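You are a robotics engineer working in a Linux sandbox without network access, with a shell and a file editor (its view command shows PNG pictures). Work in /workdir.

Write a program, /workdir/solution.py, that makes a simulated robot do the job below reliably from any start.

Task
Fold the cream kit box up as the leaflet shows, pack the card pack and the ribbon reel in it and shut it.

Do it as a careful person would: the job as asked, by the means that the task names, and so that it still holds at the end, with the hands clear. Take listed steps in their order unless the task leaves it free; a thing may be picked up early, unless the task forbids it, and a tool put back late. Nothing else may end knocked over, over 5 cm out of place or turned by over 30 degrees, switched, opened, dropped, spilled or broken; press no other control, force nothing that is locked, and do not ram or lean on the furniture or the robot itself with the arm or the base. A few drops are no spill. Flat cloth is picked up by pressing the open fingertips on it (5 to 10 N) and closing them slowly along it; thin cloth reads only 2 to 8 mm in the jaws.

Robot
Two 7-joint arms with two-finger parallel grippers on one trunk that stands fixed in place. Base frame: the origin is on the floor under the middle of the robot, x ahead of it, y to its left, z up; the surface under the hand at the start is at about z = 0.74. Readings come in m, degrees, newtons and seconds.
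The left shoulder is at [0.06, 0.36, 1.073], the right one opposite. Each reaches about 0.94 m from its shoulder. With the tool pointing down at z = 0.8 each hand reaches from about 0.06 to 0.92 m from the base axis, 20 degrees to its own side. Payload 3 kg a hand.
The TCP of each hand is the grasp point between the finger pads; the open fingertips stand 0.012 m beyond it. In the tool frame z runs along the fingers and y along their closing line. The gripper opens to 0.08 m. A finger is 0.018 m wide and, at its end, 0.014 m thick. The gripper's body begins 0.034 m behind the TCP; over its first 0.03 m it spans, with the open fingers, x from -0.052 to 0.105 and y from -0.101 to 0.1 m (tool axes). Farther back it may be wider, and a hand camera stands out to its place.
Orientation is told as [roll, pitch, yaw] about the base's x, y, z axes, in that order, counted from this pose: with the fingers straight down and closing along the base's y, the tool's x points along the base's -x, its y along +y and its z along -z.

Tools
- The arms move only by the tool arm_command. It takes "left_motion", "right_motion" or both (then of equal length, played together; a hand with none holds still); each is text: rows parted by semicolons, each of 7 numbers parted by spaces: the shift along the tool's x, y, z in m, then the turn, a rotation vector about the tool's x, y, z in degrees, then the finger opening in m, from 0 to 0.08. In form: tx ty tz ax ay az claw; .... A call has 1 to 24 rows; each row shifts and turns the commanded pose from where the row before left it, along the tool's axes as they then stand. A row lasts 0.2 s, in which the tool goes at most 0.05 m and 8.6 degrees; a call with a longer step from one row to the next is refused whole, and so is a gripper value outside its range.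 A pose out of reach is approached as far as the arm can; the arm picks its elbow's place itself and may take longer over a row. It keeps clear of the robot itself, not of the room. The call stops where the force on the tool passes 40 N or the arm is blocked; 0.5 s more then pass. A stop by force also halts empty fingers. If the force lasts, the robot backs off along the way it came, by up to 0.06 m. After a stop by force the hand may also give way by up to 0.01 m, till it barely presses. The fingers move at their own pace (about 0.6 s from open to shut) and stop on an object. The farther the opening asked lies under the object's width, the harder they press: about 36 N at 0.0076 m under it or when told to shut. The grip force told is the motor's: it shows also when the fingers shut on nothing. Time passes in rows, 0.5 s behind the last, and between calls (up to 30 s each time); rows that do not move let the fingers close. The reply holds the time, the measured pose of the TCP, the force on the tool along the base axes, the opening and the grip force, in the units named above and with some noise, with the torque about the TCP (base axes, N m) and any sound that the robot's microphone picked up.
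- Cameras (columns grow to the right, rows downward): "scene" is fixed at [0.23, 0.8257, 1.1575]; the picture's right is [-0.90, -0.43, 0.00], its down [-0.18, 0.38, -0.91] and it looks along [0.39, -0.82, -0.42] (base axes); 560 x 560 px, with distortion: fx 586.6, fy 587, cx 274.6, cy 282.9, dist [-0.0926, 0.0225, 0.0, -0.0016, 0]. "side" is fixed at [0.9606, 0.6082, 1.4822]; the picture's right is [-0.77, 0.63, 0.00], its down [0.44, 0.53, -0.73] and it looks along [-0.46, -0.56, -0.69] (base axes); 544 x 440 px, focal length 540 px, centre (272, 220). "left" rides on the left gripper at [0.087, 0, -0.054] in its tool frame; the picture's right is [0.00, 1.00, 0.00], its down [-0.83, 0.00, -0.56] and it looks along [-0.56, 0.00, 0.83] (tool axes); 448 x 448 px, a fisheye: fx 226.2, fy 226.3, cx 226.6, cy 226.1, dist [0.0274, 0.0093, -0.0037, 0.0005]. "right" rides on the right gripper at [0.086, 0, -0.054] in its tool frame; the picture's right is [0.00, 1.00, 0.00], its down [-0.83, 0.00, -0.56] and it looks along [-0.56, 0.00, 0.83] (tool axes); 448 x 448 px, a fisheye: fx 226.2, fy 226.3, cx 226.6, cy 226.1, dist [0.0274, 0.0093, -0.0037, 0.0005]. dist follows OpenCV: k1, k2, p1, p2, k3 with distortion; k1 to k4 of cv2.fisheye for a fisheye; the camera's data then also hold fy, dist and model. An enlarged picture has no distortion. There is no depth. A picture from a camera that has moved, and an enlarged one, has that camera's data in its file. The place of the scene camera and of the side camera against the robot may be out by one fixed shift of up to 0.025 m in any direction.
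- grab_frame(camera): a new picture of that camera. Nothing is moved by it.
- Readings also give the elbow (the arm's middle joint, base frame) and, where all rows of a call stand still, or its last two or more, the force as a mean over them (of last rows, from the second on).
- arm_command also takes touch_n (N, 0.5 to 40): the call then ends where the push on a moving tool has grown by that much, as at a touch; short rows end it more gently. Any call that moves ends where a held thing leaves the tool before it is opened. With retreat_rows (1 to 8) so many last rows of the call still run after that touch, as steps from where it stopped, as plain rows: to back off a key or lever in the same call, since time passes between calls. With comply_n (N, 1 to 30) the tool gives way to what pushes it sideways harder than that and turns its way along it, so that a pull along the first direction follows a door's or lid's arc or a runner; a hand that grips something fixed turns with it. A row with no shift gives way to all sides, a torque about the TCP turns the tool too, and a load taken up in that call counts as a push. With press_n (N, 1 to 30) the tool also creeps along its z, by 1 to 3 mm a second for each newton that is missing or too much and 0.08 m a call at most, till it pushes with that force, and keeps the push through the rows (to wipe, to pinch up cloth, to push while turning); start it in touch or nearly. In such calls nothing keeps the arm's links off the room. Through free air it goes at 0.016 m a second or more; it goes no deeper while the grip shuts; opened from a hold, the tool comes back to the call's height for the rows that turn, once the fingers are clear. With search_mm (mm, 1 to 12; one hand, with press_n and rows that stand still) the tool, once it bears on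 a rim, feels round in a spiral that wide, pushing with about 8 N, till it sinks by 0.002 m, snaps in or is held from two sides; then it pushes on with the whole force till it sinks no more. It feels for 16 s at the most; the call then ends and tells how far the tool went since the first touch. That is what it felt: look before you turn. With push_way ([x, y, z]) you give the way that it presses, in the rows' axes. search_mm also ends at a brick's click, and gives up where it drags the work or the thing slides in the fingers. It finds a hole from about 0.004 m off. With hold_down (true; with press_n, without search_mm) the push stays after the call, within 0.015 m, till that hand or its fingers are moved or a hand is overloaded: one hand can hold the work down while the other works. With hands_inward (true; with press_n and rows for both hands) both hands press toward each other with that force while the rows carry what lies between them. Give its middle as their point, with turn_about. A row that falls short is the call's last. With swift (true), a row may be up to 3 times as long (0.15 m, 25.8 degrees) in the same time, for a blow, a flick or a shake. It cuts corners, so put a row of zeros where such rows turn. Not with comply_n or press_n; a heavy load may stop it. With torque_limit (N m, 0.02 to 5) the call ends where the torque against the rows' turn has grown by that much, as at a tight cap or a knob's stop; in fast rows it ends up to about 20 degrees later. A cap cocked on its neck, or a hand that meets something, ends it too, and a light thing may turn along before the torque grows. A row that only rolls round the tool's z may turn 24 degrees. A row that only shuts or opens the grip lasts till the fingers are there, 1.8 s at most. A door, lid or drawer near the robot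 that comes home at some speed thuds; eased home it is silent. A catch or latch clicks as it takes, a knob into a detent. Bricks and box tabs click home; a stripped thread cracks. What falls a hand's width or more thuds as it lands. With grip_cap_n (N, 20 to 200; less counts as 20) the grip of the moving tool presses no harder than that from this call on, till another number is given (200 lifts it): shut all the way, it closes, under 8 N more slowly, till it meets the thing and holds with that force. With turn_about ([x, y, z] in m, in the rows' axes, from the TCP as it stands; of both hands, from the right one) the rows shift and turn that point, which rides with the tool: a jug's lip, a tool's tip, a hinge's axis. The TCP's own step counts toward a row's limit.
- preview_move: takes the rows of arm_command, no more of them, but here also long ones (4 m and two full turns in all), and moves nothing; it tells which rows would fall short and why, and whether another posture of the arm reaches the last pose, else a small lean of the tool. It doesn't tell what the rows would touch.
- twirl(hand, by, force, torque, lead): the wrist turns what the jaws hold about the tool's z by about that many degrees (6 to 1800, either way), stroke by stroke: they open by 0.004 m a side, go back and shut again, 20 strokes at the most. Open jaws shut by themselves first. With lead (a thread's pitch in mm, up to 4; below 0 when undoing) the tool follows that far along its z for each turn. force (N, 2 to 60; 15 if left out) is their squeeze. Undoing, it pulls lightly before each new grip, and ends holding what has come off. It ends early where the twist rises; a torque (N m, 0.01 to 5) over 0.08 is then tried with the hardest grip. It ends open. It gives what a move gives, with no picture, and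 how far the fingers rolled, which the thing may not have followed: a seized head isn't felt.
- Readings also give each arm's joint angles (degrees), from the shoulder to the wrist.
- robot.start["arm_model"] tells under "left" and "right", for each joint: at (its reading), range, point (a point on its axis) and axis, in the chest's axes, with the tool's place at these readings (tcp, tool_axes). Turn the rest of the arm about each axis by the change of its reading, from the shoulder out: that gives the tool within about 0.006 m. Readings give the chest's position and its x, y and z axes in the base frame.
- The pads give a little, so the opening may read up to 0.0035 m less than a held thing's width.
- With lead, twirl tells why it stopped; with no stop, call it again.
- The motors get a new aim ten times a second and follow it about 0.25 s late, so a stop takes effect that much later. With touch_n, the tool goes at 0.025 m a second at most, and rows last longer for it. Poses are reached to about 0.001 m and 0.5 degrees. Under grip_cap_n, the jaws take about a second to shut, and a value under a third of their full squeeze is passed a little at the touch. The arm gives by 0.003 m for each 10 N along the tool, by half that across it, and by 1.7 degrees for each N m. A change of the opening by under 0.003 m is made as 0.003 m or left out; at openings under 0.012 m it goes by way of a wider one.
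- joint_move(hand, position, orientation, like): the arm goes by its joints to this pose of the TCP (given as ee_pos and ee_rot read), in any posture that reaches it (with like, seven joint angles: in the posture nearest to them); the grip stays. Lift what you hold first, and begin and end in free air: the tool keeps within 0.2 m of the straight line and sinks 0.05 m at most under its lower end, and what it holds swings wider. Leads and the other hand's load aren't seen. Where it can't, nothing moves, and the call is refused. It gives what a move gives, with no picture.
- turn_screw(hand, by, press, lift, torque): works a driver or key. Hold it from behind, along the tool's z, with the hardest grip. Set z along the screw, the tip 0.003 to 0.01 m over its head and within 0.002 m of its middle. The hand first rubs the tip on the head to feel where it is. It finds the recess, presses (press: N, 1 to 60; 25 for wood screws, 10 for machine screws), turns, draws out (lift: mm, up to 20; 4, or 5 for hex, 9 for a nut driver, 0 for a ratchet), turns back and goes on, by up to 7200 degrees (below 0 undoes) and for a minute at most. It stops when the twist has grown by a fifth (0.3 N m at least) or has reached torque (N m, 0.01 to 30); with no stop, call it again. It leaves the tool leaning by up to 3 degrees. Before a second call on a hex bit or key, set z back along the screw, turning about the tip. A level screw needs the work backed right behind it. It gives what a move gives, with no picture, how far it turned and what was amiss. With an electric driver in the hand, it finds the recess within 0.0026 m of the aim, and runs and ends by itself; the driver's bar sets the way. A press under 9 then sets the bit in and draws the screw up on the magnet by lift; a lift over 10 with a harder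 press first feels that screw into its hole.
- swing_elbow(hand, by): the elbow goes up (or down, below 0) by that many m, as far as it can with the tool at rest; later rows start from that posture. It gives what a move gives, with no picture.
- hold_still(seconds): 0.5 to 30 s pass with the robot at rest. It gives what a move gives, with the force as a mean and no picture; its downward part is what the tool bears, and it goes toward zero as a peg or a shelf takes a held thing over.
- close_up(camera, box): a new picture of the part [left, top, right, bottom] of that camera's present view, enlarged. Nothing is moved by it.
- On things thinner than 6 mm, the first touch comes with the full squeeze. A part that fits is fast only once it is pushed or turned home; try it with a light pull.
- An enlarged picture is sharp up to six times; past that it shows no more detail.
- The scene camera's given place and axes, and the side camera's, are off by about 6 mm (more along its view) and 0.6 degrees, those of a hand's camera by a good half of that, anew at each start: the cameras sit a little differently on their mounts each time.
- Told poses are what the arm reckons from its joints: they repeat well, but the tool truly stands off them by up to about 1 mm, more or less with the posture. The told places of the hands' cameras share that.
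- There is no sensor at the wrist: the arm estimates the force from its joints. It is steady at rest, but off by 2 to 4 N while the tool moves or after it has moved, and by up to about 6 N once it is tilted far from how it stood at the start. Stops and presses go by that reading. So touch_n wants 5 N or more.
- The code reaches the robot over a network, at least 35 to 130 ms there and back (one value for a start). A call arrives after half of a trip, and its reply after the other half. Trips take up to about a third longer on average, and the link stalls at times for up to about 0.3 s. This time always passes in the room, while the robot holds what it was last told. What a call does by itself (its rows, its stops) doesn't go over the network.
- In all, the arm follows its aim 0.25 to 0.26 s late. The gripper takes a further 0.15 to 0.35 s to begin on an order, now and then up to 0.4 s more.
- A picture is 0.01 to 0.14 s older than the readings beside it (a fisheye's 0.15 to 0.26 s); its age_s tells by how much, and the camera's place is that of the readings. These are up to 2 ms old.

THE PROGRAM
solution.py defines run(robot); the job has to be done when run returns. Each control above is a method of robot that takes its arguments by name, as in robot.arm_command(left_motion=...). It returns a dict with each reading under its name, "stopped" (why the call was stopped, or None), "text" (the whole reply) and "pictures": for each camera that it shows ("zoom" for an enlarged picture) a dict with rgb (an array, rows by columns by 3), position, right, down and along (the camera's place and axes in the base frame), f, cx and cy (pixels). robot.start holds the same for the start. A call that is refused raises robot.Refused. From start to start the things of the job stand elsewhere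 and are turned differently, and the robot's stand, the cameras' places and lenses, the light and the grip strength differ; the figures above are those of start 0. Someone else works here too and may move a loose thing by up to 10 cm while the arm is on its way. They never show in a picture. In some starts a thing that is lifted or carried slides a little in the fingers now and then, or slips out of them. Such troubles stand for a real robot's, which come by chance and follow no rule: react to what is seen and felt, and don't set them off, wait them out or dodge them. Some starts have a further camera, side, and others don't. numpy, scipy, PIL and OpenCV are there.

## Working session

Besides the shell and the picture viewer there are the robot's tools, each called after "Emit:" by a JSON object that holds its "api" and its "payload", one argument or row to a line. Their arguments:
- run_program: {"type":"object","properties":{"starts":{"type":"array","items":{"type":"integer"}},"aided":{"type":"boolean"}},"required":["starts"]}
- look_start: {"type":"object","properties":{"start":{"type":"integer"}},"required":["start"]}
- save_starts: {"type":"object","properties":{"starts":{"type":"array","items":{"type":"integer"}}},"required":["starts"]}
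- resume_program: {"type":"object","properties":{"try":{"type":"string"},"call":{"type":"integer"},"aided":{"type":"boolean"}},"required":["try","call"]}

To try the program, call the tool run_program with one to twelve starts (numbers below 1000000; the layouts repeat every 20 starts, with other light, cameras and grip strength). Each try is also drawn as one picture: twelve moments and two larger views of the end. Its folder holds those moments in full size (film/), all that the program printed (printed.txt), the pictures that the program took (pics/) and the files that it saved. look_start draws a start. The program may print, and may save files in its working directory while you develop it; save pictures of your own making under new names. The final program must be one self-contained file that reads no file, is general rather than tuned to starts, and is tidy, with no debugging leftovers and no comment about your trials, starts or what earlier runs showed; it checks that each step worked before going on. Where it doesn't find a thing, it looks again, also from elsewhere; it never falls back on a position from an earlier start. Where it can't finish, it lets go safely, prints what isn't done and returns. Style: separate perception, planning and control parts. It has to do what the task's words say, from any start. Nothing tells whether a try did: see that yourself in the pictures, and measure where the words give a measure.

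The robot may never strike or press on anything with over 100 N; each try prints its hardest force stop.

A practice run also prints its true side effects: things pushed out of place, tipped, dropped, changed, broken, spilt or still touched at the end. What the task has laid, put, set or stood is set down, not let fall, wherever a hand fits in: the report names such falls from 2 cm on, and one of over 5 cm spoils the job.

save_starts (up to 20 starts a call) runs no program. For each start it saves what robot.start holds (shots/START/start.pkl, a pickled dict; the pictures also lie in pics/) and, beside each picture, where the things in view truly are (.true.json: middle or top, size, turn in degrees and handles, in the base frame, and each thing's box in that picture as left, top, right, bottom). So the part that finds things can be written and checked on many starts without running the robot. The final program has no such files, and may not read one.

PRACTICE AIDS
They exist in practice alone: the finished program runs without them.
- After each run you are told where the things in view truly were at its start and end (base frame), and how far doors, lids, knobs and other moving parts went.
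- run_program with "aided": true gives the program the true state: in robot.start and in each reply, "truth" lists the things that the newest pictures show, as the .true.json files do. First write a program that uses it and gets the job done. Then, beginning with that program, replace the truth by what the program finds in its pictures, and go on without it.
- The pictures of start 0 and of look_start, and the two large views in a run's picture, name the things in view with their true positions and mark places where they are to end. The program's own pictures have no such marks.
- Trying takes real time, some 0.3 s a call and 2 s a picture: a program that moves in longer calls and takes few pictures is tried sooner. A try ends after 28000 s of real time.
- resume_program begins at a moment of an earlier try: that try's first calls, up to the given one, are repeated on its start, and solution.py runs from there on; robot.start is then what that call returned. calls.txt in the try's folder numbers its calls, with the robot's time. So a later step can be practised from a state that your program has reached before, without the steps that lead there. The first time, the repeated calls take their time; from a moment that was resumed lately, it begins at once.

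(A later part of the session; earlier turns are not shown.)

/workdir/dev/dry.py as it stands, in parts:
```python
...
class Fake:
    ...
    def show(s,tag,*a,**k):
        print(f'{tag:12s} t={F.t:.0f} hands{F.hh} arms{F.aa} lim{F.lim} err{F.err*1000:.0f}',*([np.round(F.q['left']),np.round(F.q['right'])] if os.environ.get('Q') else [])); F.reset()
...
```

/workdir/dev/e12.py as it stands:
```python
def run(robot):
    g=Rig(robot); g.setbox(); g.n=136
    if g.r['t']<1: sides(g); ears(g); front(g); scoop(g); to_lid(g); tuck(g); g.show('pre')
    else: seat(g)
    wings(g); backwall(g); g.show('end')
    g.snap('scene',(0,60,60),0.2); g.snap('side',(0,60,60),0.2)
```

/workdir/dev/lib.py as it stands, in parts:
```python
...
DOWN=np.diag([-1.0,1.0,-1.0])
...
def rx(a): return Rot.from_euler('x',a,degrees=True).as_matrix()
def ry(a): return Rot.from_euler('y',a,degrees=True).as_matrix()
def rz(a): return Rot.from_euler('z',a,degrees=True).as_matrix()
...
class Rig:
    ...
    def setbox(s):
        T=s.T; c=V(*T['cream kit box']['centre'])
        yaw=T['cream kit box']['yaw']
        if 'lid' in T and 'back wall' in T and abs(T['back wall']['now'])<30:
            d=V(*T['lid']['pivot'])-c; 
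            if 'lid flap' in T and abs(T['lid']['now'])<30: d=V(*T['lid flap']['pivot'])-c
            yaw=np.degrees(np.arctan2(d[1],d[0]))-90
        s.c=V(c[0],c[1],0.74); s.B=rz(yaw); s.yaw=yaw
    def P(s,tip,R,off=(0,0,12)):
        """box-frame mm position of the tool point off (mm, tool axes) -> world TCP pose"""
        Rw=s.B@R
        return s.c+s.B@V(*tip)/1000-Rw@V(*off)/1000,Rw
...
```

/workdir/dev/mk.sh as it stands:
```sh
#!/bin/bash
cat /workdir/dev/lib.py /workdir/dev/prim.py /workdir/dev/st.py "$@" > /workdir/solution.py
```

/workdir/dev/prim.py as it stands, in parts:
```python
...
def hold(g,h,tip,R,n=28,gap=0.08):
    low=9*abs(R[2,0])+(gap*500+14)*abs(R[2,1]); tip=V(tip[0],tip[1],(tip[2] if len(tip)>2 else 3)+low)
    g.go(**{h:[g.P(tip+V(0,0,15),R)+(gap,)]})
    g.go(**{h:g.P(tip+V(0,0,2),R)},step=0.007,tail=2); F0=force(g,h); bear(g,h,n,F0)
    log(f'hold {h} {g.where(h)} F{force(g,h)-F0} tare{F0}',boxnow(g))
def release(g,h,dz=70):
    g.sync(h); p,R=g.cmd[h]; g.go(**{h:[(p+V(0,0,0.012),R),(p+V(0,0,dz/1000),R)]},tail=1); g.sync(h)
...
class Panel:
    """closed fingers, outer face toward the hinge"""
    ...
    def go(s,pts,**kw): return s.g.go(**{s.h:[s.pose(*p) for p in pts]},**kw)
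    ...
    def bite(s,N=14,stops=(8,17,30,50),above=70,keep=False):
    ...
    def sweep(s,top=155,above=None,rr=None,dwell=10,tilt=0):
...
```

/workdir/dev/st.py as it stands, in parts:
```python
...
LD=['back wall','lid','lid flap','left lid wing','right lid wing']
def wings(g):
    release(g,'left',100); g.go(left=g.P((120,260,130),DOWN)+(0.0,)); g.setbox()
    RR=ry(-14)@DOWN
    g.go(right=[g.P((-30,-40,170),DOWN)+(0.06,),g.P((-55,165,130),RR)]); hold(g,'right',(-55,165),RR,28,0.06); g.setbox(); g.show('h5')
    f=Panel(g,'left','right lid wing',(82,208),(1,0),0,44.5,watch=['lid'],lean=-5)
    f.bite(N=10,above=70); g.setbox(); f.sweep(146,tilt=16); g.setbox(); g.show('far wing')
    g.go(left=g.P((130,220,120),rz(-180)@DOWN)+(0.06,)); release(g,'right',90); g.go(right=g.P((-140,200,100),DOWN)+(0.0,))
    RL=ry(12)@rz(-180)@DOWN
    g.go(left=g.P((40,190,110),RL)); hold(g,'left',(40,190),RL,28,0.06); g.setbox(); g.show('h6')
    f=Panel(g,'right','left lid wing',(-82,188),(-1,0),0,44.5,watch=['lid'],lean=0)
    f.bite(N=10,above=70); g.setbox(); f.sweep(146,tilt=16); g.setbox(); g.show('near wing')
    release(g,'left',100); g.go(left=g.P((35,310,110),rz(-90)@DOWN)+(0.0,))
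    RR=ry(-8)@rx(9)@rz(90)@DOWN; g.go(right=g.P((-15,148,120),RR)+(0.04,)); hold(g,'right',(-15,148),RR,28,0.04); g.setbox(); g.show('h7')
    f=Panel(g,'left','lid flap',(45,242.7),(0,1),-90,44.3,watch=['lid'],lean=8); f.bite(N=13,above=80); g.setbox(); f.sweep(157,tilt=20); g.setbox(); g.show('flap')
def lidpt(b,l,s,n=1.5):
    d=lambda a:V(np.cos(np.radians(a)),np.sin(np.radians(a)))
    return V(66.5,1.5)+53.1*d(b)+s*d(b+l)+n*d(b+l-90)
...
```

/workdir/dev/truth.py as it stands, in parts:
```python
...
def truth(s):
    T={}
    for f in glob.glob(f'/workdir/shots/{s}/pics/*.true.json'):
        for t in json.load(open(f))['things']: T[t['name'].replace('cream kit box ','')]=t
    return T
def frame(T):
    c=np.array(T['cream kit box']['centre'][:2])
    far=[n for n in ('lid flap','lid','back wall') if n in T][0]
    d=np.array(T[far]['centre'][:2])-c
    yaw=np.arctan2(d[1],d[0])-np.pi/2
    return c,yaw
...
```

```bash
cd /workdir; cat dev/model.py; cat dev/clear.py; cat dev/dry.py; cat dev/opt.py; cat /tmp/o1.py; cat dev/truth.py dev/mont.py dev/util.py
```

```text
from util import *
import truth as TR
S0=TR.start(16); AM=S0['arm_model']; CH=V(0,0,1.073)
def fk(h,q,AM=AM):
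    m=AM[h]; R=np.eye(3); t=np.zeros(3); Ts=[]; ax=[]; pt=[]
    for i in range(7):
        a=V(*m['axis'][i]); a/=np.linalg.norm(a); p=V(*m['point'][i])
        ax.append(R@a); pt.append(R@p+t+CH)
        Ri=Rot.from_rotvec(a*np.radians(q[i]-m['at'][i])).as_matrix()
        t=t+R@(p-Ri@p); R=R@Ri
    return R@V(*m['tcp'])+t+CH, R@np.array(m['tool_axes']).T, np.array(pt), np.array(ax)
def ik(h,q,p,R,it=60):
    q=np.array(q,float); lo,hi=np.array(AM[h]['range']).T
    for _ in range(it):
        c,C,pt,ax=fk(h,q)
        e=np.r_[p-c,0.3*Rot.from_matrix(R@C.T).as_rotvec()]
        if np.linalg.norm(e)<1e-4: break
        e*=min(1,0.04/np.linalg.norm(e))
        J=np.vstack([np.cross(ax,c-pt).T,0.3*ax.T])
        q=np.clip(q+np.degrees(J.T@np.linalg.solve(J@J.T+1e-5*np.eye(6),e)),lo,hi)
    return q,np.linalg.norm(e)
def caps(h,q):
    c,C,pt,ax=fk(h,q); sg=1 if h=='right' else -1
    w=pt[4]; f=ax[4]*sg; a6=-sg*ax[5]; z=C[:,2]; j7=c-z*0.207
    o=np.cross(f,a6)
    return [('upper',pt[1],pt[2],0.06),('elbow',pt[3]-ax[3]*0.06,pt[3]+ax[3]*0.06,0.06),
      ('fore',w-f*0.31,w-f*0.21,0.06),('fore2',w-f*0.2-a6*0.08,w-f*0.0-a6*0.085,0.03),
      ('w6',w-a6*0.065,w+a6*0.01,0.052),('w6b',w,j7,0.045),('l7',j7-z*0.035,j7+z*0.06,0.046)]
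def segd(a,b,c,d):
    t=np.linspace(0,1,25)[:,None]; A=a+(b-a)*t; B=c+(d-c)*t
    return np.linalg.norm(A[:,None]-B[None],axis=2).min()
def armdist(ql,qr):
    return sorted((round(1000*(segd(a[1],a[2],b[1],b[2])-a[3]-b[3])),a[0],b[0]) for a in caps('left',ql) for b in caps('right',qr))[:2]
def boxc(x,y,z): return np.array([[a,b,c] for a in x for b in y for c in z],float)
CAMR=np.array([[-0.83,0,-0.56],[0,1,0],[-0.56,0,0.83]])
def hand_parts(gap):
    g=gap*500
    P={'bar':np.vstack([boxc((-20,20),(-95,95),(-34,)),boxc((-28,28),(-101,101),(-45,-90))]),
       'block':boxc((-52,-32),(-20,20),(-84,-44)),
       'cam':boxc((-13,13),(-13,13),(-26,0))@CAMR+V(87,0,-54),
       'pilot':boxc((-40,40),(0,95),(-135,-100))}
    for s in (1,-1):
        P['f%d'%s]=np.vstack([boxc((-9,9),(s*g,s*(g+14)),(12,-6)),boxc((-10,10),(s*(g+12),s*(g+26)),(-34,))])
    return P
def overlay(pic,h,q,gap,im,pose=None):
    c,C,_,_=fk(h,q)
    if pose: c,C=pose
    for n,p in hand_parts(gap).items():
        u=project(pic,p/1000@C.T+c)
        cv2.polylines(im,[cv2.convexHull((u*16).astype(np.int32))],True,(0,255,0),1,cv2.LINE_AA,4)
    if q is not None:
      sp=np.random.default_rng(0).normal(size=(400,3)); sp/=np.linalg.norm(sp,axis=1)[:,None]
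      for n,a,b,r in caps(h,q):
        P=np.vstack([a+sp*r,b+sp*r])
        if ((P-pic['position'])@pic['along']).min()<0.1: continue
        cv2.polylines(im,[cv2.convexHull((project(pic,P)*16).astype(np.int32))],True,(255,0,0),1,cv2.LINE_AA,4)

def sym(h): return h+[(-x,y) for x,y in h[::-1]]
PANELS={
 'base':(None,None,None,sym([(86.5,-66.5),(86.5,66.5)])),
 'front':('base',(0,-66.5),(-1,0),sym([(86.5,-66.5),(88,-73),(88,-119.5)])),
 'top':('front',(0,-119.5),(-1,0),sym([(84,-119.5),(84,-126.5)])),
 'inner':('top',(0,-126.5),(-1,0),sym([(83.7,-126.5),(81,-177.5),(65.5,-177.5),(63.5,-180.5),(31.5,-180.5),(29.5,-177.5)])),
 'back':('base',(0,66.5),(1,0),sym([(86.5,66.5),(86.5,119.6)])),
 'lid':('back',(0,119.6),(1,0),sym([(82.5,119.6),(82.5,242.7)])),
 'flap':('lid',(0,242.7),(1,0),sym([(77,242.7),(65.3,287)]))}
for n,s in (('L',-1),('R',1)):
    f=lambda h:[(s*x,y) for x,y in h]
    PANELS['side'+n]=('base',(s*86.5,0),(0,-s),f([(86.5,-63.5),(139.5,-63.5),(139.5,63.5),(86.5,63.5)]))
    PANELS['earF'+n]=('side'+n,(0,-63.3),(-1,0),f([(89.5,-63.5),(137.3,-63.5),(137.3,-103),(128,-123),(89.5,-123)]))
    PANELS['earB'+n]=('side'+n,(0,63.3),(1,0),f([(89.5,63.5),(137.3,63.5),(137.3,103),(128,123),(89.5,123)]))
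    PANELS['wing'+n]=('lid',(s*82,0),(0,-s),f([(82.5,125.5),(90.5,127.5),(100,133.5),(108.5,143),(118,158),(126.5,175),(126.5,219),(82.5,236)]))
def ptf(n,ang):
    par,pv,ax,_=PANELS[n]
    if par is None: return np.eye(3),np.zeros(3)
    R0,t0=ptf(par,ang); R=Rot.from_rotvec(V(*ax,0)*np.radians(ang.get(n,0))).as_matrix(); p=V(*pv,1.5)
    return R0@R,t0+R0@(p-R@p)
def ppoly(n,ang,z=3):
    R,t=ptf(n,ang); P=np.array(PANELS[n][3],float); return np.c_[P,np.full(len(P),z)]@R.T+t
def draw_box(pic,im,c,yaw,ang={},col=(0,0,255)):
    for n in PANELS:
        P=ppoly(n,ang); P=np.vstack([P[i]+(P[(i+1)%len(P)]-P[i])*np.linspace(0,1,8)[:,None] for i in range(len(P))])
        cv2.polylines(im,[(project(pic,P/1000@rz(yaw).T+c)*16).astype(np.int32)],True,col,1,cv2.LINE_AA,4)
def up(p,k):
    p=dict(p); p['rgb']=cv2.resize(p['rgb'],None,fx=k,fy=k,interpolation=cv2.INTER_CUBIC)
    for a in ('f','fy'):
        if a in p: p[a]*=k
    for a in ('cx','cy'): p[a]=(p[a]+0.5)*k-0.5
    return p
from model import *
from scipy.spatial import ConvexHull
from functools import lru_cache
def hull(P,d=7):
    H=ConvexHull(P); eq=np.unique(np.round(H.equations,4),axis=0); pts=[P[H.vertices]]
    for s in H.simplices:
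        a,b,c=P[s]; n=max(1,int(max(np.linalg.norm(b-a),np.linalg.norm(c-a),np.linalg.norm(c-b))/d))
        pts.append(np.array([a+(b-a)*i/n+(c-a)*j/n for i in range(n+1) for j in range(n+1-i)]))
    pts=np.vstack(pts); _,i=np.unique(np.round(pts/d*1.2),axis=0,return_index=True)
    return eq,np.vstack([P[H.vertices],pts[i]])
@lru_cache(None)
def parts(h,g):
    s=1 if h=='left' else -1
    P={'bar':np.vstack([boxc((-18,18),(-97,97),(-34,)),boxc((-20,20),(-102,102),(-42,-90)),boxc((-32,32),(-20,20),(-92,-100)),boxc((-10,10),(-s*102,),(-120,))]),
       'block':boxc((-52,-32),(-20,20),(-84,-44)),
       'cam':boxc((-13,13),(-13,13),(-26,0))@CAMR+V(87,0,-54),
       'stalk':np.vstack([boxc((85,92),(-5,5),(-62,-72)),boxc((20,27),(-5,5),(-95,-105))]),
       'pilot':np.vstack([boxc((-30,30),(s*88,),(-120,-102)),boxc((-42,42),(-30,30),(-150,-102))])}
    for t in (1,-1):
        P['f%d'%t]=np.vstack([boxc((-9,9),(t*g,t*(g+14)),(12,-6)),boxc((-10,10),(t*(g+12),t*(g+26)),(-34,))])
    return {n:hull(p,7 if n[0]!='f' else 5) for n,p in P.items()}
def sd(eq,p): return (p@eq[:,:3].T+eq[:,3]).max(1)
def hand_hand(L,R):
    out=[]
    (pl,Rl,gl),(pr,Rr,gr)=L,R
    M=Rl.T@Rr; t=Rl.T@(pr-pl)*1000
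    A=parts('left',round(gl*500)); B=parts('right',round(gr*500))
    for b,(eb,qb) in B.items():
        qb=qb@M.T+t
        for a,(ea,qa) in A.items():
            d=sd(ea,qb).min()
            if d<40: d=max(d,sd(eb,(qa-t)@M).min())
            out.append((round(d),a,b))
    return min(out)
def hand_pts(h,H,skip=()):
    p,R,g=H
    return {n:q/1000@R.T+p for n,(e,q) in parts(h,round(g*500)).items() if n[0] not in skip}
def pt_caps(P,C):
    out=[]
    for n,a,b,r in C:
        t=np.clip((P-a)@(b-a)/max((b-a)@(b-a),1e-9),0,1)
        out.append((round(1000*(np.linalg.norm(P-a-t[:,None]*(b-a),axis=1).min()-r)),n))
    return min(out)
@lru_cache(None)
def ppts(n):
    P=np.array(PANELS[n][3],float)
    E=np.vstack([P[i]+(P[(i+1)%len(P)]-P[i])*np.linspace(0,1,2+int(np.linalg.norm(P[(i+1)%len(P)]-P[i])/5))[:,None] for i in range(len(P))])
    G=np.array([(x,y) for x in np.arange(P[:,0].min(),P[:,0].max(),10) for y in np.arange(P[:,1].min(),P[:,1].max(),10) if cv2.pointPolygonTest(P.astype(np.float32),(x,y),False)>0]).reshape(-1,2)
    Q=np.vstack([E,G]); return np.c_[Q,np.full(len(Q),1.5)]
def hand_card(h,H,c,B,ang,fingers=False):
    p,R,g=H; out=[(99,'','')]
    for n in PANELS:
        Rp,t=ptf(n,ang); Q=ppts(n)@Rp.T+t; Q=Q[Q[:,2]>5]
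        if not len(Q): continue
        Q=((Q/1000@B.T+c)-p)@R*1000
        for a,(e,q) in parts(h,round(g*500)).items():
            if a[0]=='f' and not fingers: continue
            out.append((round(sd(e,Q).min()-1.5),a,n))
    for a,P in hand_pts(h,H,'f').items(): out.append((round((P[:,2].min()-0.743)*1000),a,'flat'))
    return min(out)
def arms(ql,qr,L,R):
    cl,cr=caps('left',ql),caps('right',qr)
    o=[min((round(1000*(segd(a[1],a[2],b[1],b[2])-a[3]-b[3])),a[0],b[0]) for a in cl for b in cr)]
    for n,P in hand_pts('left',L,'f').items(): d=pt_caps(P,cr); o.append((d[0],n,d[1]))
    for n,P in hand_pts('right',R,'f').items(): d=pt_caps(P,cl); o.append((d[0],d[1],n))
    return min(o)
def track(h,q,p,R):
    c,C,_,_=fk(h,q); w=Rot.from_matrix(R@C.T).as_rotvec(); n=max(1,int(np.linalg.norm(w)/0.15),int(np.linalg.norm(p-c)/0.04))
    for i in range(1,n+1): q,e=ik(h,q,c+(p-c)*i/n,Rot.from_rotvec(w*i/n).as_matrix()@C)
    return q,e
HOME={'left':[5.,4,0,117,0,59,5],'right':[5.,4,0,117,0,59,5]}
def ik_az(h,p,R,az,q=None,it=80):
    q=np.array(HOME[h] if q is None else q,float); lo,hi=np.array(AM[h]['range']).T
    want=V(np.cos(np.radians(az)),np.sin(np.radians(az)),0); z=R[:,2]; want=want-z*(want@z); want/=np.linalg.norm(want)
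    wt=R.T@want
    c,C,pt,ax=fk(h,q); d=C.T@(pt[4]-c); sg=np.sign(ax[6]@C[:,2])
    q7=q[6]-sg*np.degrees(np.arctan2(d[0]*wt[1]-d[1]*wt[0],d[0]*wt[0]+d[1]*wt[1]))
    q7=(q7+45+180)%360-180-45
    q[6]=q7
    # start with the wrist offset where it is and swing it over
    c,C,pt,ax=fk(h,q)
    for _ in range(it):
        c,C,pt,ax=fk(h,q)
        e=np.r_[p-c,0.3*Rot.from_matrix(R@C.T).as_rotvec()]
        if np.linalg.norm(e)<1e-4: break
        e*=min(1,0.05/np.linalg.norm(e))
        J=np.vstack([np.cross(ax,c-pt).T,0.3*ax.T])[:,:6]
        dq=np.degrees(np.linalg.solve(J.T@J+1e-4*np.eye(6),J.T@e)); q[:6]+=dq*min(1,15/np.abs(dq).max())
    return q,np.linalg.norm(e),round(min((q-lo).min(),(hi-q).min()))
"""dry run of solution.py: kinematics and clearances only"""
import sys, os, json
sys.path.insert(0,'/workdir/dev')
from clear import *
class Fake:
    class Refused(Exception): pass
    def __init__(s,start,pose=None):
        s.start=dict(TR.start(start)); T=TR.truth(start)
        if pose is not None:
            c0,y0=TR.frame(T); c0=V(*c0,0); Rr=rz(pose[2]-np.degrees(y0)); c1=V(pose[0],pose[1],0)
            for t in T.values():
                if t['name'].startswith('cream'):
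                    for k in ('centre','pivot'):
                        if k in t: t[k]=list(Rr@(V(*t[k])-c0)+c1)
        s.start['truth']=list(T.values())
        s.q={h:np.array(s.start[h+'_joint angles'],float) for h in ('left','right')}
        s.p={h:(V(*s.start[h+'_ee_pos']),rpy(s.start[h+'_ee_rot']),0.08) for h in s.q}
        for h in s.q: s.q[h],_=track(h,s.q[h],*s.p[h][:2])
        s.t=0; s.reset()
    def reset(s): s.hh=(999,); s.aa=(999,); s.err=0; s.lim=(999,)
    def reply(s):
        r={'t':s.t,'stopped':None,'text':''}
        for h in s.q:
            p,R,g=s.p[h]; r[h+'_ee_pos']=list(p); r[h+'_ee_rot']=list(Rot.from_matrix(R@DOWN).as_euler('xyz',degrees=True))
            r[h+'_ft_force']=[0,0,0]; r[h+'_ft_torque']=[0,0,0]; r[h+'_finger_gap']=g; r[h+'_joint angles']=list(s.q[h]); r[h+'_gripper_force']=0
        return r
    def arm_command(s,left_motion=None,right_motion=None,**kw):
        M={h:[[float(v) for v in r.split()] for r in m.split(';')] for h,m in (('left',left_motion),('right',right_motion)) if m}
        n=len(next(iter(M.values()))); assert n<=24
        for i in range(n):
            for h,m in M.items():
                p,R,g=s.p[h]; r=m[i]
                s.p[h]=(p+R@V(*r[:3]),R@Rot.from_rotvec(r[3:6],degrees=True).as_matrix(),r[6])
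                s.q[h],e=track(h,s.q[h],*s.p[h][:2]); s.err=max(s.err,e)
                lo,hi=np.array(AM[h]['range']).T; d=np.minimum(s.q[h]-lo,hi-s.q[h]); s.lim=min(s.lim,(round(d.min()),h[0],int(d.argmin())+1))
            s.t+=0.2
            if i%3==2 or i==n-1:
                if np.linalg.norm(s.p['left'][0]-s.p['right'][0])<0.3: s.hh=min(s.hh,hand_hand(s.p['left'],s.p['right']))
                s.aa=min(s.aa,arms(s.q['left'],s.q['right'],s.p['left'],s.p['right']))
        s.t+=0.5
        return s.reply()
    def hold_still(s,seconds): s.t+=seconds; return s.reply()
    def close_up(s,**k): return s.reply()
    def grab_frame(s,**k): return s.reply()
if __name__=='__main__':
    pose=[float(v) for v in sys.argv[2:5]] or None
    F=Fake(int(sys.argv[1]),pose); G={}
    exec(open('/workdir/solution.py').read(),G)
    G['log']=lambda *a:None
    def show(s,tag,*a,**k):
        print(f'{tag:12s} t={F.t:.0f} hands{F.hh} arms{F.aa} lim{F.lim} err{F.err*1000:.0f}',*([np.round(F.q['left']),np.round(F.q['right'])] if os.environ.get('Q') else [])); F.reset()
    G['Rig'].show=show; G['Rig'].snap=lambda *a,**k:None
    G['angles']=lambda *a:''
    G['run'](F)
import sys; sys.path.insert(0,'/workdir/dev')
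from clear import *
Q0={h:np.array(S0[h+'_joint angles'],float) for h in ('left','right')}
SG={}
for h in Q0:
    q=Q0[h].copy(); C0=fk(h,q)[1]; q[6]+=10; SG[h]=np.sign(Rot.from_matrix(fk(h,q)[1]@C0.T).as_rotvec()[2])
def solve(h,box,tip,yaw,lx,ly,off,gap):
    R=rx(-ly)@ry(lx)@rz(yaw)@DOWN; c=V(box[0],box[1],0.74); p=c+V(*tip)/1000-R@V(*off)/1000
    q=Q0[h].copy(); q[6]+=SG[h]*yaw
    q,e=track(h,q,p+V(0,0,0.06),R); q,e=track(h,q,p,R)
    lo,hi=np.array(AM[h]['range']).T
    return (p,R,gap/1000),q,e*1000,np.minimum(q-lo,hi-q).min(),c
def holdspec(X,Y,yaw,lx,ly,gap,z=3):
    R=rx(-ly)@ry(lx)@rz(yaw)@DOWN
    return ((X,Y,z+9*abs(R[2,0])+(gap/2+14)*abs(R[2,1])),yaw,lx,ly,(0,0,12),gap)
def ev(boxes,hh,hold,works,verbose=False,leaf=185):
    hw='left' if hh=='right' else 'right'; o=dict(hand=(999,),arm=(999,),lim=(999,),err=(0,),card=(999,),leaf=(999,))
    for b in boxes:
        H=solve(hh,b,*hold)
        for k,(w,ang) in enumerate(works):
            W=solve(hw,b,*w); L,R=(H,W) if hh=='left' else (W,H)
            o['arm']=min(o['arm'],arms(L[1],R[1],L[0],R[0])+(b,k))
            o['lim']=min(o['lim'],(round(H[3]),hh,b),(round(W[3]),hw,b,k)); o['err']=max(o['err'],(round(H[2]),hh,b),(round(W[2]),hw,b,k))
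            if b is boxes[0]:
                o['hand']=min(o['hand'],hand_hand(L[0],R[0])+(k,))
                o['card']=min(o['card'],hand_card(hh,H[0],H[4],np.eye(3),ang,True if False else False)+('h',k),hand_card(hw,W[0],W[4],np.eye(3),ang)+('w',k))
                for h,S in ((hh,H),(hw,W)):
                    for n,P in hand_pts(h,S[0]).items():
                        P=(P-S[4])*1000; o['leaf']=min(o['leaf'],(round((leaf+0.72*P[:,2]-P[:,0]).min()*0.81),h,n))
    sc=min(o['hand'][0]-18,(o['arm'][0]-45)*0.6,o['lim'][0]-8,(o['card'][0]-4)*3,o['leaf'][0]-8)-5*max(0,o['err'][0]-1)
    return (sc,o) if verbose else sc
def search(f,x0,lo,hi,n=150,seed=0):
    rng=np.random.default_rng(seed); x=V(*x0); lo,hi=V(*lo),V(*hi); best=f(x)
    for i in range(n):
        y=np.clip(x+rng.normal(size=len(x))*(hi-lo)*0.25*(1-i/n*0.8)*(rng.random(len(x))<0.5),lo,hi).round(); s=f(y)
        if s>best: best,x=s,y
    return best,x
import sys; sys.path.insert(0,'/workdir/dev')
from opt import *
TRAY=dict(front=90,top=90,inner=90,sideL=90,sideR=90,earFL=90,earFR=90,earBL=86,earBR=86)
B=[(0.47,0.0),(0.42,0.045),(0.555,0.045),(0.555,-0.02)]
which=sys.argv[1]
def face(yaw,sx):
    R=rz(yaw)@DOWN; o=V(sx,0,0)
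    return (0,-14*np.sign(R[:,1]@o),12) if abs(R[:,1]@o)>0.5 else (-9*np.sign(R[:,0]@o),0,12)
def wing(x,sx,wy,v=False):
    X,Y,hy,lx,ly,gap,wl,wt,Yw=x; n='wingR' if sx>0 else 'wingL'; A=dict(TRAY) if sx>0 else dict(TRAY,wingR=88); f=face(wy,sx)
    W=[(((sx*127,Yw,2),wy,0,wl,f,0),A),(((sx*100,Yw,35),wy,sx*wt,wl,f,0),dict(A,**{n:70})),(((sx*54,Yw,21),wy,sx*wt,wl,f,0),dict(A,**{n:146}))]
    return ev(B,'right' if sx>0 else 'left',holdspec(X,Y,hy,lx,ly,gap),W,v)
if which=='far':
  for wy,hy in ((0,90),(0,40),(-90,90)):
    lo,hi=(-60,135,hy-35,-25,-30,30,0,0,195),(0,175,hy+35,0,0,60,15,20,210)
    s,x=search(lambda x:wing(x,1,wy),(np.array(lo)+hi)/2,lo,hi,300); print('far',wy,s,x,wing(x,1,wy,True)[1],flush=True)
else:
  for wy,hy in ((180,-180),(180,-110),(90,-110),(180,60)):
    lo,hi=(0,190,hy-35,0,0,30,-15,0,183),(50,228,hy+35,25,35,60,0,20,195)
    s,x=search(lambda x:wing(x,-1,wy),(np.array(lo)+hi)/2,lo,hi,220); print('near',wy,s,x,wing(x,-1,wy,True)[1],flush=True)
import json,glob,pickle,numpy as np
def truth(s):
    T={}
    for f in glob.glob(f'/workdir/shots/{s}/pics/*.true.json'):
        for t in json.load(open(f))['things']: T[t['name'].replace('cream kit box ','')]=t
    return T
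def frame(T):
    c=np.array(T['cream kit box']['centre'][:2])
    far=[n for n in ('lid flap','lid','back wall') if n in T][0]
    d=np.array(T[far]['centre'][:2])-c
    yaw=np.arctan2(d[1],d[0])-np.pi/2
    return c,yaw
def start(s): return pickle.load(open(f'/workdir/shots/{s}/start.pkl','rb'))
import sys, numpy as np
from PIL import Image, ImageDraw
def mont(files, cols, out, size=None, labels=None):
    ims=[Image.open(f).convert('RGB') if isinstance(f,str) else Image.fromarray(f) for f in files]
    if size: ims=[i.resize((size,int(size*i.height/i.width)),Image.LANCZOS) for i in ims]
    w=max(i.width for i in ims);h=max(i.height for i in ims)
    rows=(len(ims)+cols-1)//cols
    M=Image.new('RGB',(w*cols,h*rows))
    d=ImageDraw.Draw(M)
    for k,i in enumerate(ims):
        M.paste(i,((k%cols)*w,(k//cols)*h))
        lab=labels[k] if labels else (files[k].split('/')[-1] if isinstance(files[k],str) else str(k))
        d.text(((k%cols)*w+3,(k//cols)*h+3),lab,fill=(255,255,0))
    M.save(out)
if __name__=='__main__':
    mont(sys.argv[4:],int(sys.argv[2]),sys.argv[1],int(sys.argv[3]) or None)
from lib import *
def load(f):
    p=json.load(open(f.replace('.png','.json'))); p['rgb']=np.array(Image.open(f).convert('RGB')); return p
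def rect(pic,c,yaw,xr,yr,z,res):
    X,Y=np.meshgrid(np.arange(xr[0],xr[1],res),np.arange(yr[0],yr[1],res),indexing='ij')
    P=np.stack([X,Y,np.full_like(X,z,dtype=float)],-1)/1000@rz(yaw).T+c
    u=project(pic,P).astype(np.float32)
    return cv2.remap(pic['rgb'],u[...,0],u[...,1],cv2.INTER_CUBIC)
```

View /workdir/start0/pics/000_left.png

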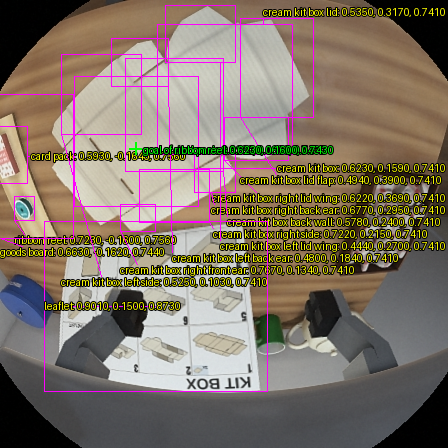

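View /workdir/start0/pics/000_side.png

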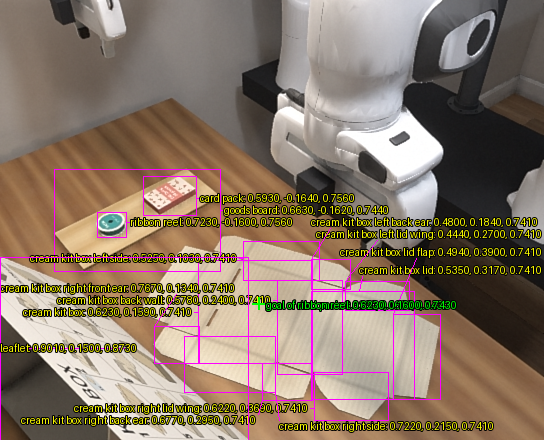

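```bash
cd /workdir; python3 - <<'E'
import sys; sys.path.insert(0,'dev')
import truth as TR, numpy as np
for s in range(20):
    T=TR.truth(s); c,y=TR.frame(T)
    f=lambda n:(np.round(T[n]['centre'][:2],3),T[n].get('yaw')) if n in T else None
    print(s,np.round(c,3),round(np.degrees(y)),'leaf',f('leaflet'),'board',f('goods board'),'pack',f('card pack'),'reel',f('ribbon reel'))
E
ls runs | tail -5; tail -20 runs/036*/log.txt; cat runs/036*/printed.txt | tail -20 | cut -c1-250
```

```text
0 [0.623 0.159] 29 leaf (array([0.901, 0.15 ]), -81.0) board (array([ 0.663, -0.162]), -88.0) pack (array([ 0.593, -0.164]), -85.0) reel (array([ 0.723, -0.16 ]), -88.0)
1 [0.539 0.065] -14 leaf (array([0.818, 0.127]), -95.0) board (array([ 0.609, -0.233]), -101.0) pack (array([ 0.54, -0.22]), -98.0) reel (array([ 0.668, -0.245]), -101.0)
2 [0.471 0.112] 1 leaf (array([0.712, 0.125]), -90.0) board (array([ 0.481, -0.2  ]), 88.0) pack (array([ 0.551, -0.203]), 91.0) reel (array([ 0.421, -0.198]), 88.0)
3 [0.403 0.16 ] -19 leaf (array([0.76 , 0.166]), -82.0) board (array([ 0.443, -0.169]), 97.0) pack (array([ 0.512, -0.161]), 100.0) reel (array([ 0.383, -0.176]), 97.0)
4 [0.644 0.16 ] 24 leaf None board (array([ 0.56 , -0.203]), 117.0) pack (array([ 0.623, -0.17 ]), 120.0) reel (array([ 0.507, -0.23 ]), 117.0)
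5 [0.504 0.095] 27 leaf (array([0.819, 0.069]), -90.0) board (array([ 0.537, -0.185]), -76.0) pack (array([ 0.47 , -0.202]), -73.0) reel (array([ 0.596, -0.17 ]), -76.0)
6 [0.45  0.129] -21 leaf (array([0.787, 0.036]), -109.0) board (array([ 0.445, -0.179]), 62.0) pack (array([ 0.507, -0.212]), 65.0) reel (array([ 0.392, -0.151]), 62.0)
7 [0.583 0.136] -4 leaf None board (array([ 0.506, -0.162]), 109.0) pack (array([ 0.572, -0.139]), 112.0) reel (array([ 0.449, -0.181]), 109.0)
8 [0.398 0.003] 11 leaf (array([0.75 , 0.063]), -86.0) board None pack (array([ 0.353, -0.31 ]), -81.0) reel (array([ 0.482, -0.296]), -84.0)
9 [0.632 0.091] -21 leaf None board (array([ 0.609, -0.229]), 101.0) pack (array([ 0.678, -0.216]), 104.0) reel (array([ 0.55, -0.24]), 101.0)
10 [0.414 0.158] 13 leaf (array([0.789, 0.089]), -102.0) board (array([ 0.459, -0.169]), 96.0) pack (array([ 0.528, -0.162]), 99.0) reel (array([ 0.399, -0.175]), 96.0)
11 [0.686 0.09 ] 14 leaf None board (array([ 0.732, -0.252]), -95.0) pack (array([ 0.662, -0.247]), -92.0) reel (array([ 0.792, -0.257]), -95.0)
12 [0.569 0.107] -6 leaf None board (array([ 0.676, -0.195]), -87.0) pack (array([ 0.606, -0.199]), -84.0) reel (array([ 0.736, -0.192]), -87.0)
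13 [0.459 0.169] -3 leaf None board (array([ 0.478, -0.18 ]), -114.0) pack (array([ 0.414, -0.151]), -111.0) reel (array([ 0.533, -0.204]), -114.0)
14 [0.531 0.016] 9 leaf None board (array([ 0.565, -0.276]), -74.0) pack (array([ 0.497, -0.294]), -71.0) reel (array([ 0.623, -0.26 ]), -74.0)
15 [0.422 0.168] 0 leaf (array([0.721, 0.217]), -101.0) board (array([ 0.515, -0.173]), -79.0) pack (array([ 0.446, -0.186]), -76.0) reel (array([ 0.573, -0.162]), -79.0)
16 [0.537 0.017] 4 leaf (array([ 0.888, -0.013]), -93.0) board (array([ 0.609, -0.257]), -88.0) pack (array([ 0.539, -0.259]), -85.0) reel (array([ 0.669, -0.255]), -88.0)
17 [0.487 0.134] -17 leaf (array([0.748, 0.145]), -100.0) board (array([ 0.513, -0.197]), -79.0) pack (array([ 0.444, -0.211]), -76.0) reel (array([ 0.572, -0.185]), -79.0)
18 [0.567 0.097] -27 leaf None board (array([ 0.589, -0.222]), 95.0) pack (array([ 0.659, -0.216]), 98.0) reel (array([ 0.529, -0.226]), 95.0)
19 [0.572 0.113] 9 leaf None board (array([ 0.55 , -0.238]), -105.0) pack (array([ 0.483, -0.219]), -102.0) reel (array([ 0.608, -0.254]), -105.0)
032_start16
033_start16
034_start16
035_start16
036_start16
w9.6  #137 F[ 0.1  5.8 -1.1] z17.5 gap10.1 3.4 fw=90.6 wt=56.1 iw=122.2 box[0 0] y5 t0 ['chest axes', 'truth', 'pictures'] None
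z14   #138 F[0.2 5.4 0.8] z15.7 gap10.1 2.8 fw=90.6 wt=57.9 iw=121.3 box[0 0] y5 t0 ['chest axes', 'truth', 'pictures'] None
z12   #139 F[-0.3  4.8  2.2] z14.4 gap9.9 3.3 fw=90.5 wt=58.8 iw=120.6 box[0 0] y5 t0 ['chest axes', 'truth', 'pictures'] None
z10   #140 F[-0.6  5.1  3.2] z12.6 gap10.1 2.8 fw=90.5 wt=59.1 iw=120.3 box[0 0] y5 t0 ['chest axes', 'truth', 'pictures'] None
   stopped stopped in row 4 (right hand): the held thing left the tool; the comma
z8    #141 F[0.3 1.2 0.1] z12.6 gap9.6 1.5 fw=90.5 wt=59.3 iw=119.4 box[0 0] y5 t0 ['stopped in row 4 (right hand)', 'truth', 'pictures'] None
z6    #142 F[-8.   1.7 13.5] z12.2 gap9.9 2.1 fw=90.4 wt=60.0 iw=118.7 box[0 0] y5 t0 ['chest axes', 'truth', 'pictures'] None
z4    #143 F[-7.3  2.  16.9] z12.1 gap9.9 1.8 fw=90.3 wt=61.8 iw=117.0 box[0 0] y5 t0 ['chest axes', 'truth', 'pictures'] None
z2    #144 F[-9.   1.2 20.8] z11.6 gap10.1 3.3 fw=90.0 wt=67.2 iw=111.6 box[0 0] y5 t0 ['chest axes', 'truth', 'pictures'] None
wait  #145 F[-7.3  1.6 19.4] z11.1 gap10.1 3.5 fw=89.8 wt=72.1 iw=107.0 box[0 0] y5 t0 ['chest axes', 'truth', 'pictures'] None
   ! heard: click, click
open  #146 F[-7.4  1.4 18.3] z10.2 gap29.4 0.0 fw=89.5 wt=81.6 iw=97.5 box[0 0] y5 t0 ['heard', 'truth', 'pictures'] None
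up    #147 F[-0.4 -1.8 -1. ] z80.1 gap29.4 0.0 fw=89.5 wt=81.6 iw=97.5 box[0 0] y5 t0 ['chest axes', 'truth', 'pictures'] None
```

```bash
cd /workdir; python3 - <<'E'
s=open('dev/st.py').read()
i=s.index('def wings(g):'); j=s.index('def lidpt')
new='''def ori(yaw,lx=0,ly=0): return rx(-ly)@ry(lx)@rz(yaw)@DOWN
def wing_far(g):
    release(g,'left',100); g.go(left=g.P((120,260,130),DOWN)+(0.0,)); g.setbox()
    RR=ori(59,-19,-16)
    g.go(right=[g.P((-30,-40,170),ori(30))+(0.058,),g.P((-55,149,130),RR)]); hold(g,'right',(-55,149),RR,28,0.058); g.setbox(); g.show('h5')
    f=Panel(g,'left','right lid wing',(82,207),(1,0),0,44.5,watch=['lid'],lean=-11)
    f.bite(N=10,above=70); g.setbox(); f.sweep(146,tilt=15); g.setbox(); g.show('far wing')
def wing_near(g):
    g.go(left=g.P((110,270,130),ori(36))+(0.03,)); release(g,'right',90); g.go(right=[g.P((-120,150,120),ori(120))+(0.0,),g.P((-140,187,100),ori(180))])
    RL=ori(36,24,35)
    g.go(left=g.P((50,228,110),RL)); hold(g,'left',(50,228),RL,28,0.03); g.setbox(); g.show('h6')
    f=Panel(g,'right','left lid wing',(-82,187),(-1,0),180,44.5,watch=['lid'],lean=-10)
    f.bite(N=10,above=70); g.setbox(); f.sweep(146,tilt=14); g.setbox(); g.show('near wing')
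def flap(g):
    release(g,'left',100); g.go(left=[g.P((45,310,130),ori(-20)),g.P((45,310,110),ori(-90))+(0.0,)])
    RR=ori(90,-8,-9); g.go(right=g.P((-15,148,120),RR)+(0.04,)); hold(g,'right',(-15,148),RR,28,0.04); g.setbox(); g.show('h7')
    f=Panel(g,'left','lid flap',(45,242.7),(0,1),-90,44.3,watch=['lid'],lean=8); f.bite(N=13,above=80); g.setbox(); f.sweep(157,tilt=20); g.setbox(); g.show('flap')
def wings(g): wing_far(g); wing_near(g); flap(g)
'''
open('dev/st.py','w').write(s[:i]+new+s[j:])
E
dev/mk.sh dev/e12.py; time python3 dev/dry.py 16
```

```text
h1           t=9 hands(100, 'cam', 'bar') arms(131, 'w6', 'bar') lim(26, 'r', 4) err0
chain        t=24 hands(40, 'stalk', 'bar') arms(91, 'w6', 'bar') lim(41, 'r', 4) err0
right side   t=43 hands(12, 'cam', 'bar') arms(26, 'w6', 'w6') lim(39, 'r', 2) err0
left side    t=60 hands(10, 'cam', 'bar') arms(59, 'w6', 'pilot') lim(22, 'r', 4) err0
h3           t=67 hands(70, 'cam', 'pilot') arms(123, 'w6', 'pilot') lim(41, 'l', 4) err0
sweepL       t=90 hands(32, 'cam', 'block') arms(63, 'cam', 'l7') lim(26, 'r', 4) err0
sweepR       t=114 hands(34, 'cam', 'block') arms(66, 'cam', 'l7') lim(32, 'r', 2) err0
ear          t=140 hands(49, 'stalk', 'bar') arms(121, 'w6', 'bar') lim(36, 'r', 2) err0
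ear          t=166 hands(51, 'stalk', 'bar') arms(122, 'cam', 'l7') lim(25, 'r', 4) err0
h4           t=174 hands(146, 'stalk', 'block') arms(209, 'w6', 'block') lim(35, 'r', 4) err0
ear          t=204 hands(20, 'bar', 'block') arms(59, 'bar', 'l7') lim(36, 'l', 4) err0
ear          t=234 hands(20, 'bar', 'block') arms(59, 'bar', 'l7') lim(21, 'l', 4) err0
pinch        t=246 hands(62, 'cam', 'block') arms(99, 'bar', 'l7') lim(28, 'l', 4) err0
ready        t=247 hands(59, 'cam', 'block') arms(123, 'cam', 'l7') lim(45, 'r', 4) err0
pre          t=324 hands(27, 'cam', 'cam') arms(46, 'w6', 'w6') lim(32, 'l', 4) err0
h5           t=337 hands(49, 'stalk', 'bar') arms(87, 'w6', 'pilot') lim(33, 'r', 6) err0
far wing     t=371 hands(42, 'cam', 'block') arms(80, 'w6', 'pilot') lim(52, 'l', 2) err0
h6           t=385 hands(36, 'cam', 'bar') arms(37, 'fore2', 'l7') lim(34, 'r', 6) err0
near wing    t=419 hands(30, 'cam', 'cam') arms(83, 'cam', 'l7') lim(41, 'r', 2) err0
h7           t=434 hands(32, 'bar', 'bar') arms(37, 'w6', 'pilot') lim(37, 'l', 4) err0
flap         t=468 hands(35, 'bar', 'block') arms(45, 'w6', 'l7') lim(40, 'l', 4) err0
h7           t=477 hands(59, 'block', 'block') arms(94, 'w6', 'l7') lim(45, 'r', 4) err0
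back         t=502 hands(69, 'block', 'block') arms(121, 'block', 'l7') lim(29, 'l', 4) err0
end          t=506 hands(127, 'block', 'block') arms(211, 'block', 'l7') lim(27, 'l', 4) err0
real	0m7.440s
user	0m7.313s
sys	0m0.106s
```

Emit:
{"api": "resume_program", "payload": {
  "try": "035_start16",
  "call": 136,
  "aided": true
}}

```text
start 16: the program ran to its end; ended at 545 s after 97 calls; force stops 0; side effects: kitbox inner is still touched; picture: runs/037_start16/film.png
truly, at the start (base frame, m): cream kit box middle [0.537, 0.017, 0.741], turned 4.0 degrees; card pack middle [0.539, -0.259, 0.756], turned -85.0 degrees; cream kit box inside top [0.536, 0.019, 0.743], turned 4.0 degrees; ribbon reel middle [0.669, -0.255, 0.756], turned -88.0 degrees; cream kit box right back ear middle [0.643, 0.117, 0.741], turned to 0.0 degrees (shut 90.0, open 0.0); cream kit box right lid wing middle [0.625, 0.208, 0.741], turned to 0.0 degrees (shut 90.0, open 0.0); cream kit box right side middle [0.649, 0.025, 0.741], turned to -0.0 degrees (shut 90.0, open 0.0); cream kit box back wall middle [0.53, 0.11, 0.741], turned to -0.0 degrees (shut 90.0, open 0.0); cream kit box lid middle [0.524, 0.198, 0.741], turned to -0.0 degrees (shut 90.0, open 0.0); leaflet middle [0.888, -0.013, 0.873], turned -93.0 degrees; cream kit box right front ear middle [0.656, -0.067, 0.741], turned to -0.0 degrees (shut 90.0, open 0.0); cream kit box lid flap middle [0.519, 0.281, 0.741], turned to 0.0 degrees (shut 90.0, open 0.0); goods board middle [0.609, -0.257, 0.744], turned -88.0 degrees; cream kit box left back ear middle [0.417, 0.102, 0.741], turned to 0.0 degrees (shut 90.0, open 0.0); cream kit box front wall middle [0.543, -0.076, 0.741], turned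 to -0.0 degrees (shut 90.0, open 0.0); cream kit box left lid wing middle [0.423, 0.194, 0.741], turned to 0.0 degrees (shut 90.0, open 0.0)
truly, at the end (base frame, m): cream kit box middle [0.536, 0.019, 0.741], turned 5.0 degrees; card pack middle [0.539, -0.259, 0.756], turned -85.0 degrees; cream kit box inside top [0.536, 0.021, 0.743], turned 5.0 degrees; ribbon reel middle [0.669, -0.255, 0.756], turned -88.0 degrees; cream kit box inner wall middle [0.543, -0.058, 0.792], turned to 82.1 degrees (shut 90.0, open 0.0); cream kit box wall top middle [0.545, -0.083, 0.784], turned to 40.9 degrees (shut 90.0, open 0.0); cream kit box front wall middle [0.543, -0.065, 0.761], turned to 47.2 degrees (shut 90.0, open 0.0); cream kit box left front ear middle [0.485, -0.05, 0.767], turned to 88.6 degrees (shut 90.0, open 0.0); cream kit box right front ear middle [0.598, -0.04, 0.767], turned to 88.6 degrees (shut 90.0, open 0.0); cream kit box lid flap middle [0.516, 0.239, 0.823], turned to 77.3 degrees (shut 90.0, open 0.0); cream kit box left side middle [0.45, 0.012, 0.768], turned to 91.5 degrees (shut 90.0, open 0.0); cream kit box right side middle [0.621, 0.027, 0.768], turned to 91.5 degrees (shut 90.0, open 0.0); cream kit box left back ear middle [0.474, 0.079, 0.767], turned to 85.3 degrees (shut 90.0, open 0.0); cream kit box right back ear middle [0.586, 0.089, 0.767], turned to 85.3 degrees (shut 90.0, open 0.0); cream kit box lid middle [0.52, 0.192, 0.772], turned to 29.4 degrees (shut 90.0, open 0.0); cream kit box back wall middle [0.527, 0.112, 0.741], turned to -0.0 degrees (shut 90.0, open 0.0)
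truly, parts that move: cream kit box right back ear turns from 90 (shut) to 0 (open) degrees: 0 at the start, 0 to 85.5 on the way, 85.3 at the end; cream kit box right lid wing turns from 90 (shut) to 0 (open) degrees: 0 at the start, 0 to 144 on the way, 70.3 at the end; cream kit box right side turns from 90 (shut) to 0 (open) degrees: -0 at the start, -0 to 91.5 on the way, 91.5 at the end; cream kit box back wall turns from 90 (shut) to 0 (open) degrees: -0 at the start, -1.2 to 5.3 on the way, -0 at the end; cream kit box lid turns from 90 (shut) to 0 (open) degrees: -0 at the start, -0.4 to 85.9 on the way, 29.4 at the end; cream kit box right front ear turns from 90 (shut) to 0 (open) degrees: -0 at the start, -0 to 88.6 on the way, 88.6 at the end; cream kit box lid flap turns from 90 (shut) to 0 (open) degrees: 0 at the start, 0 to 155.1 on the way, 77.3 at the end; cream kit box left back ear turns from 90 (shut) to 0 (open) degrees: 0 at the start, 0 to 85.6 on the way, 85.3 at the end
```

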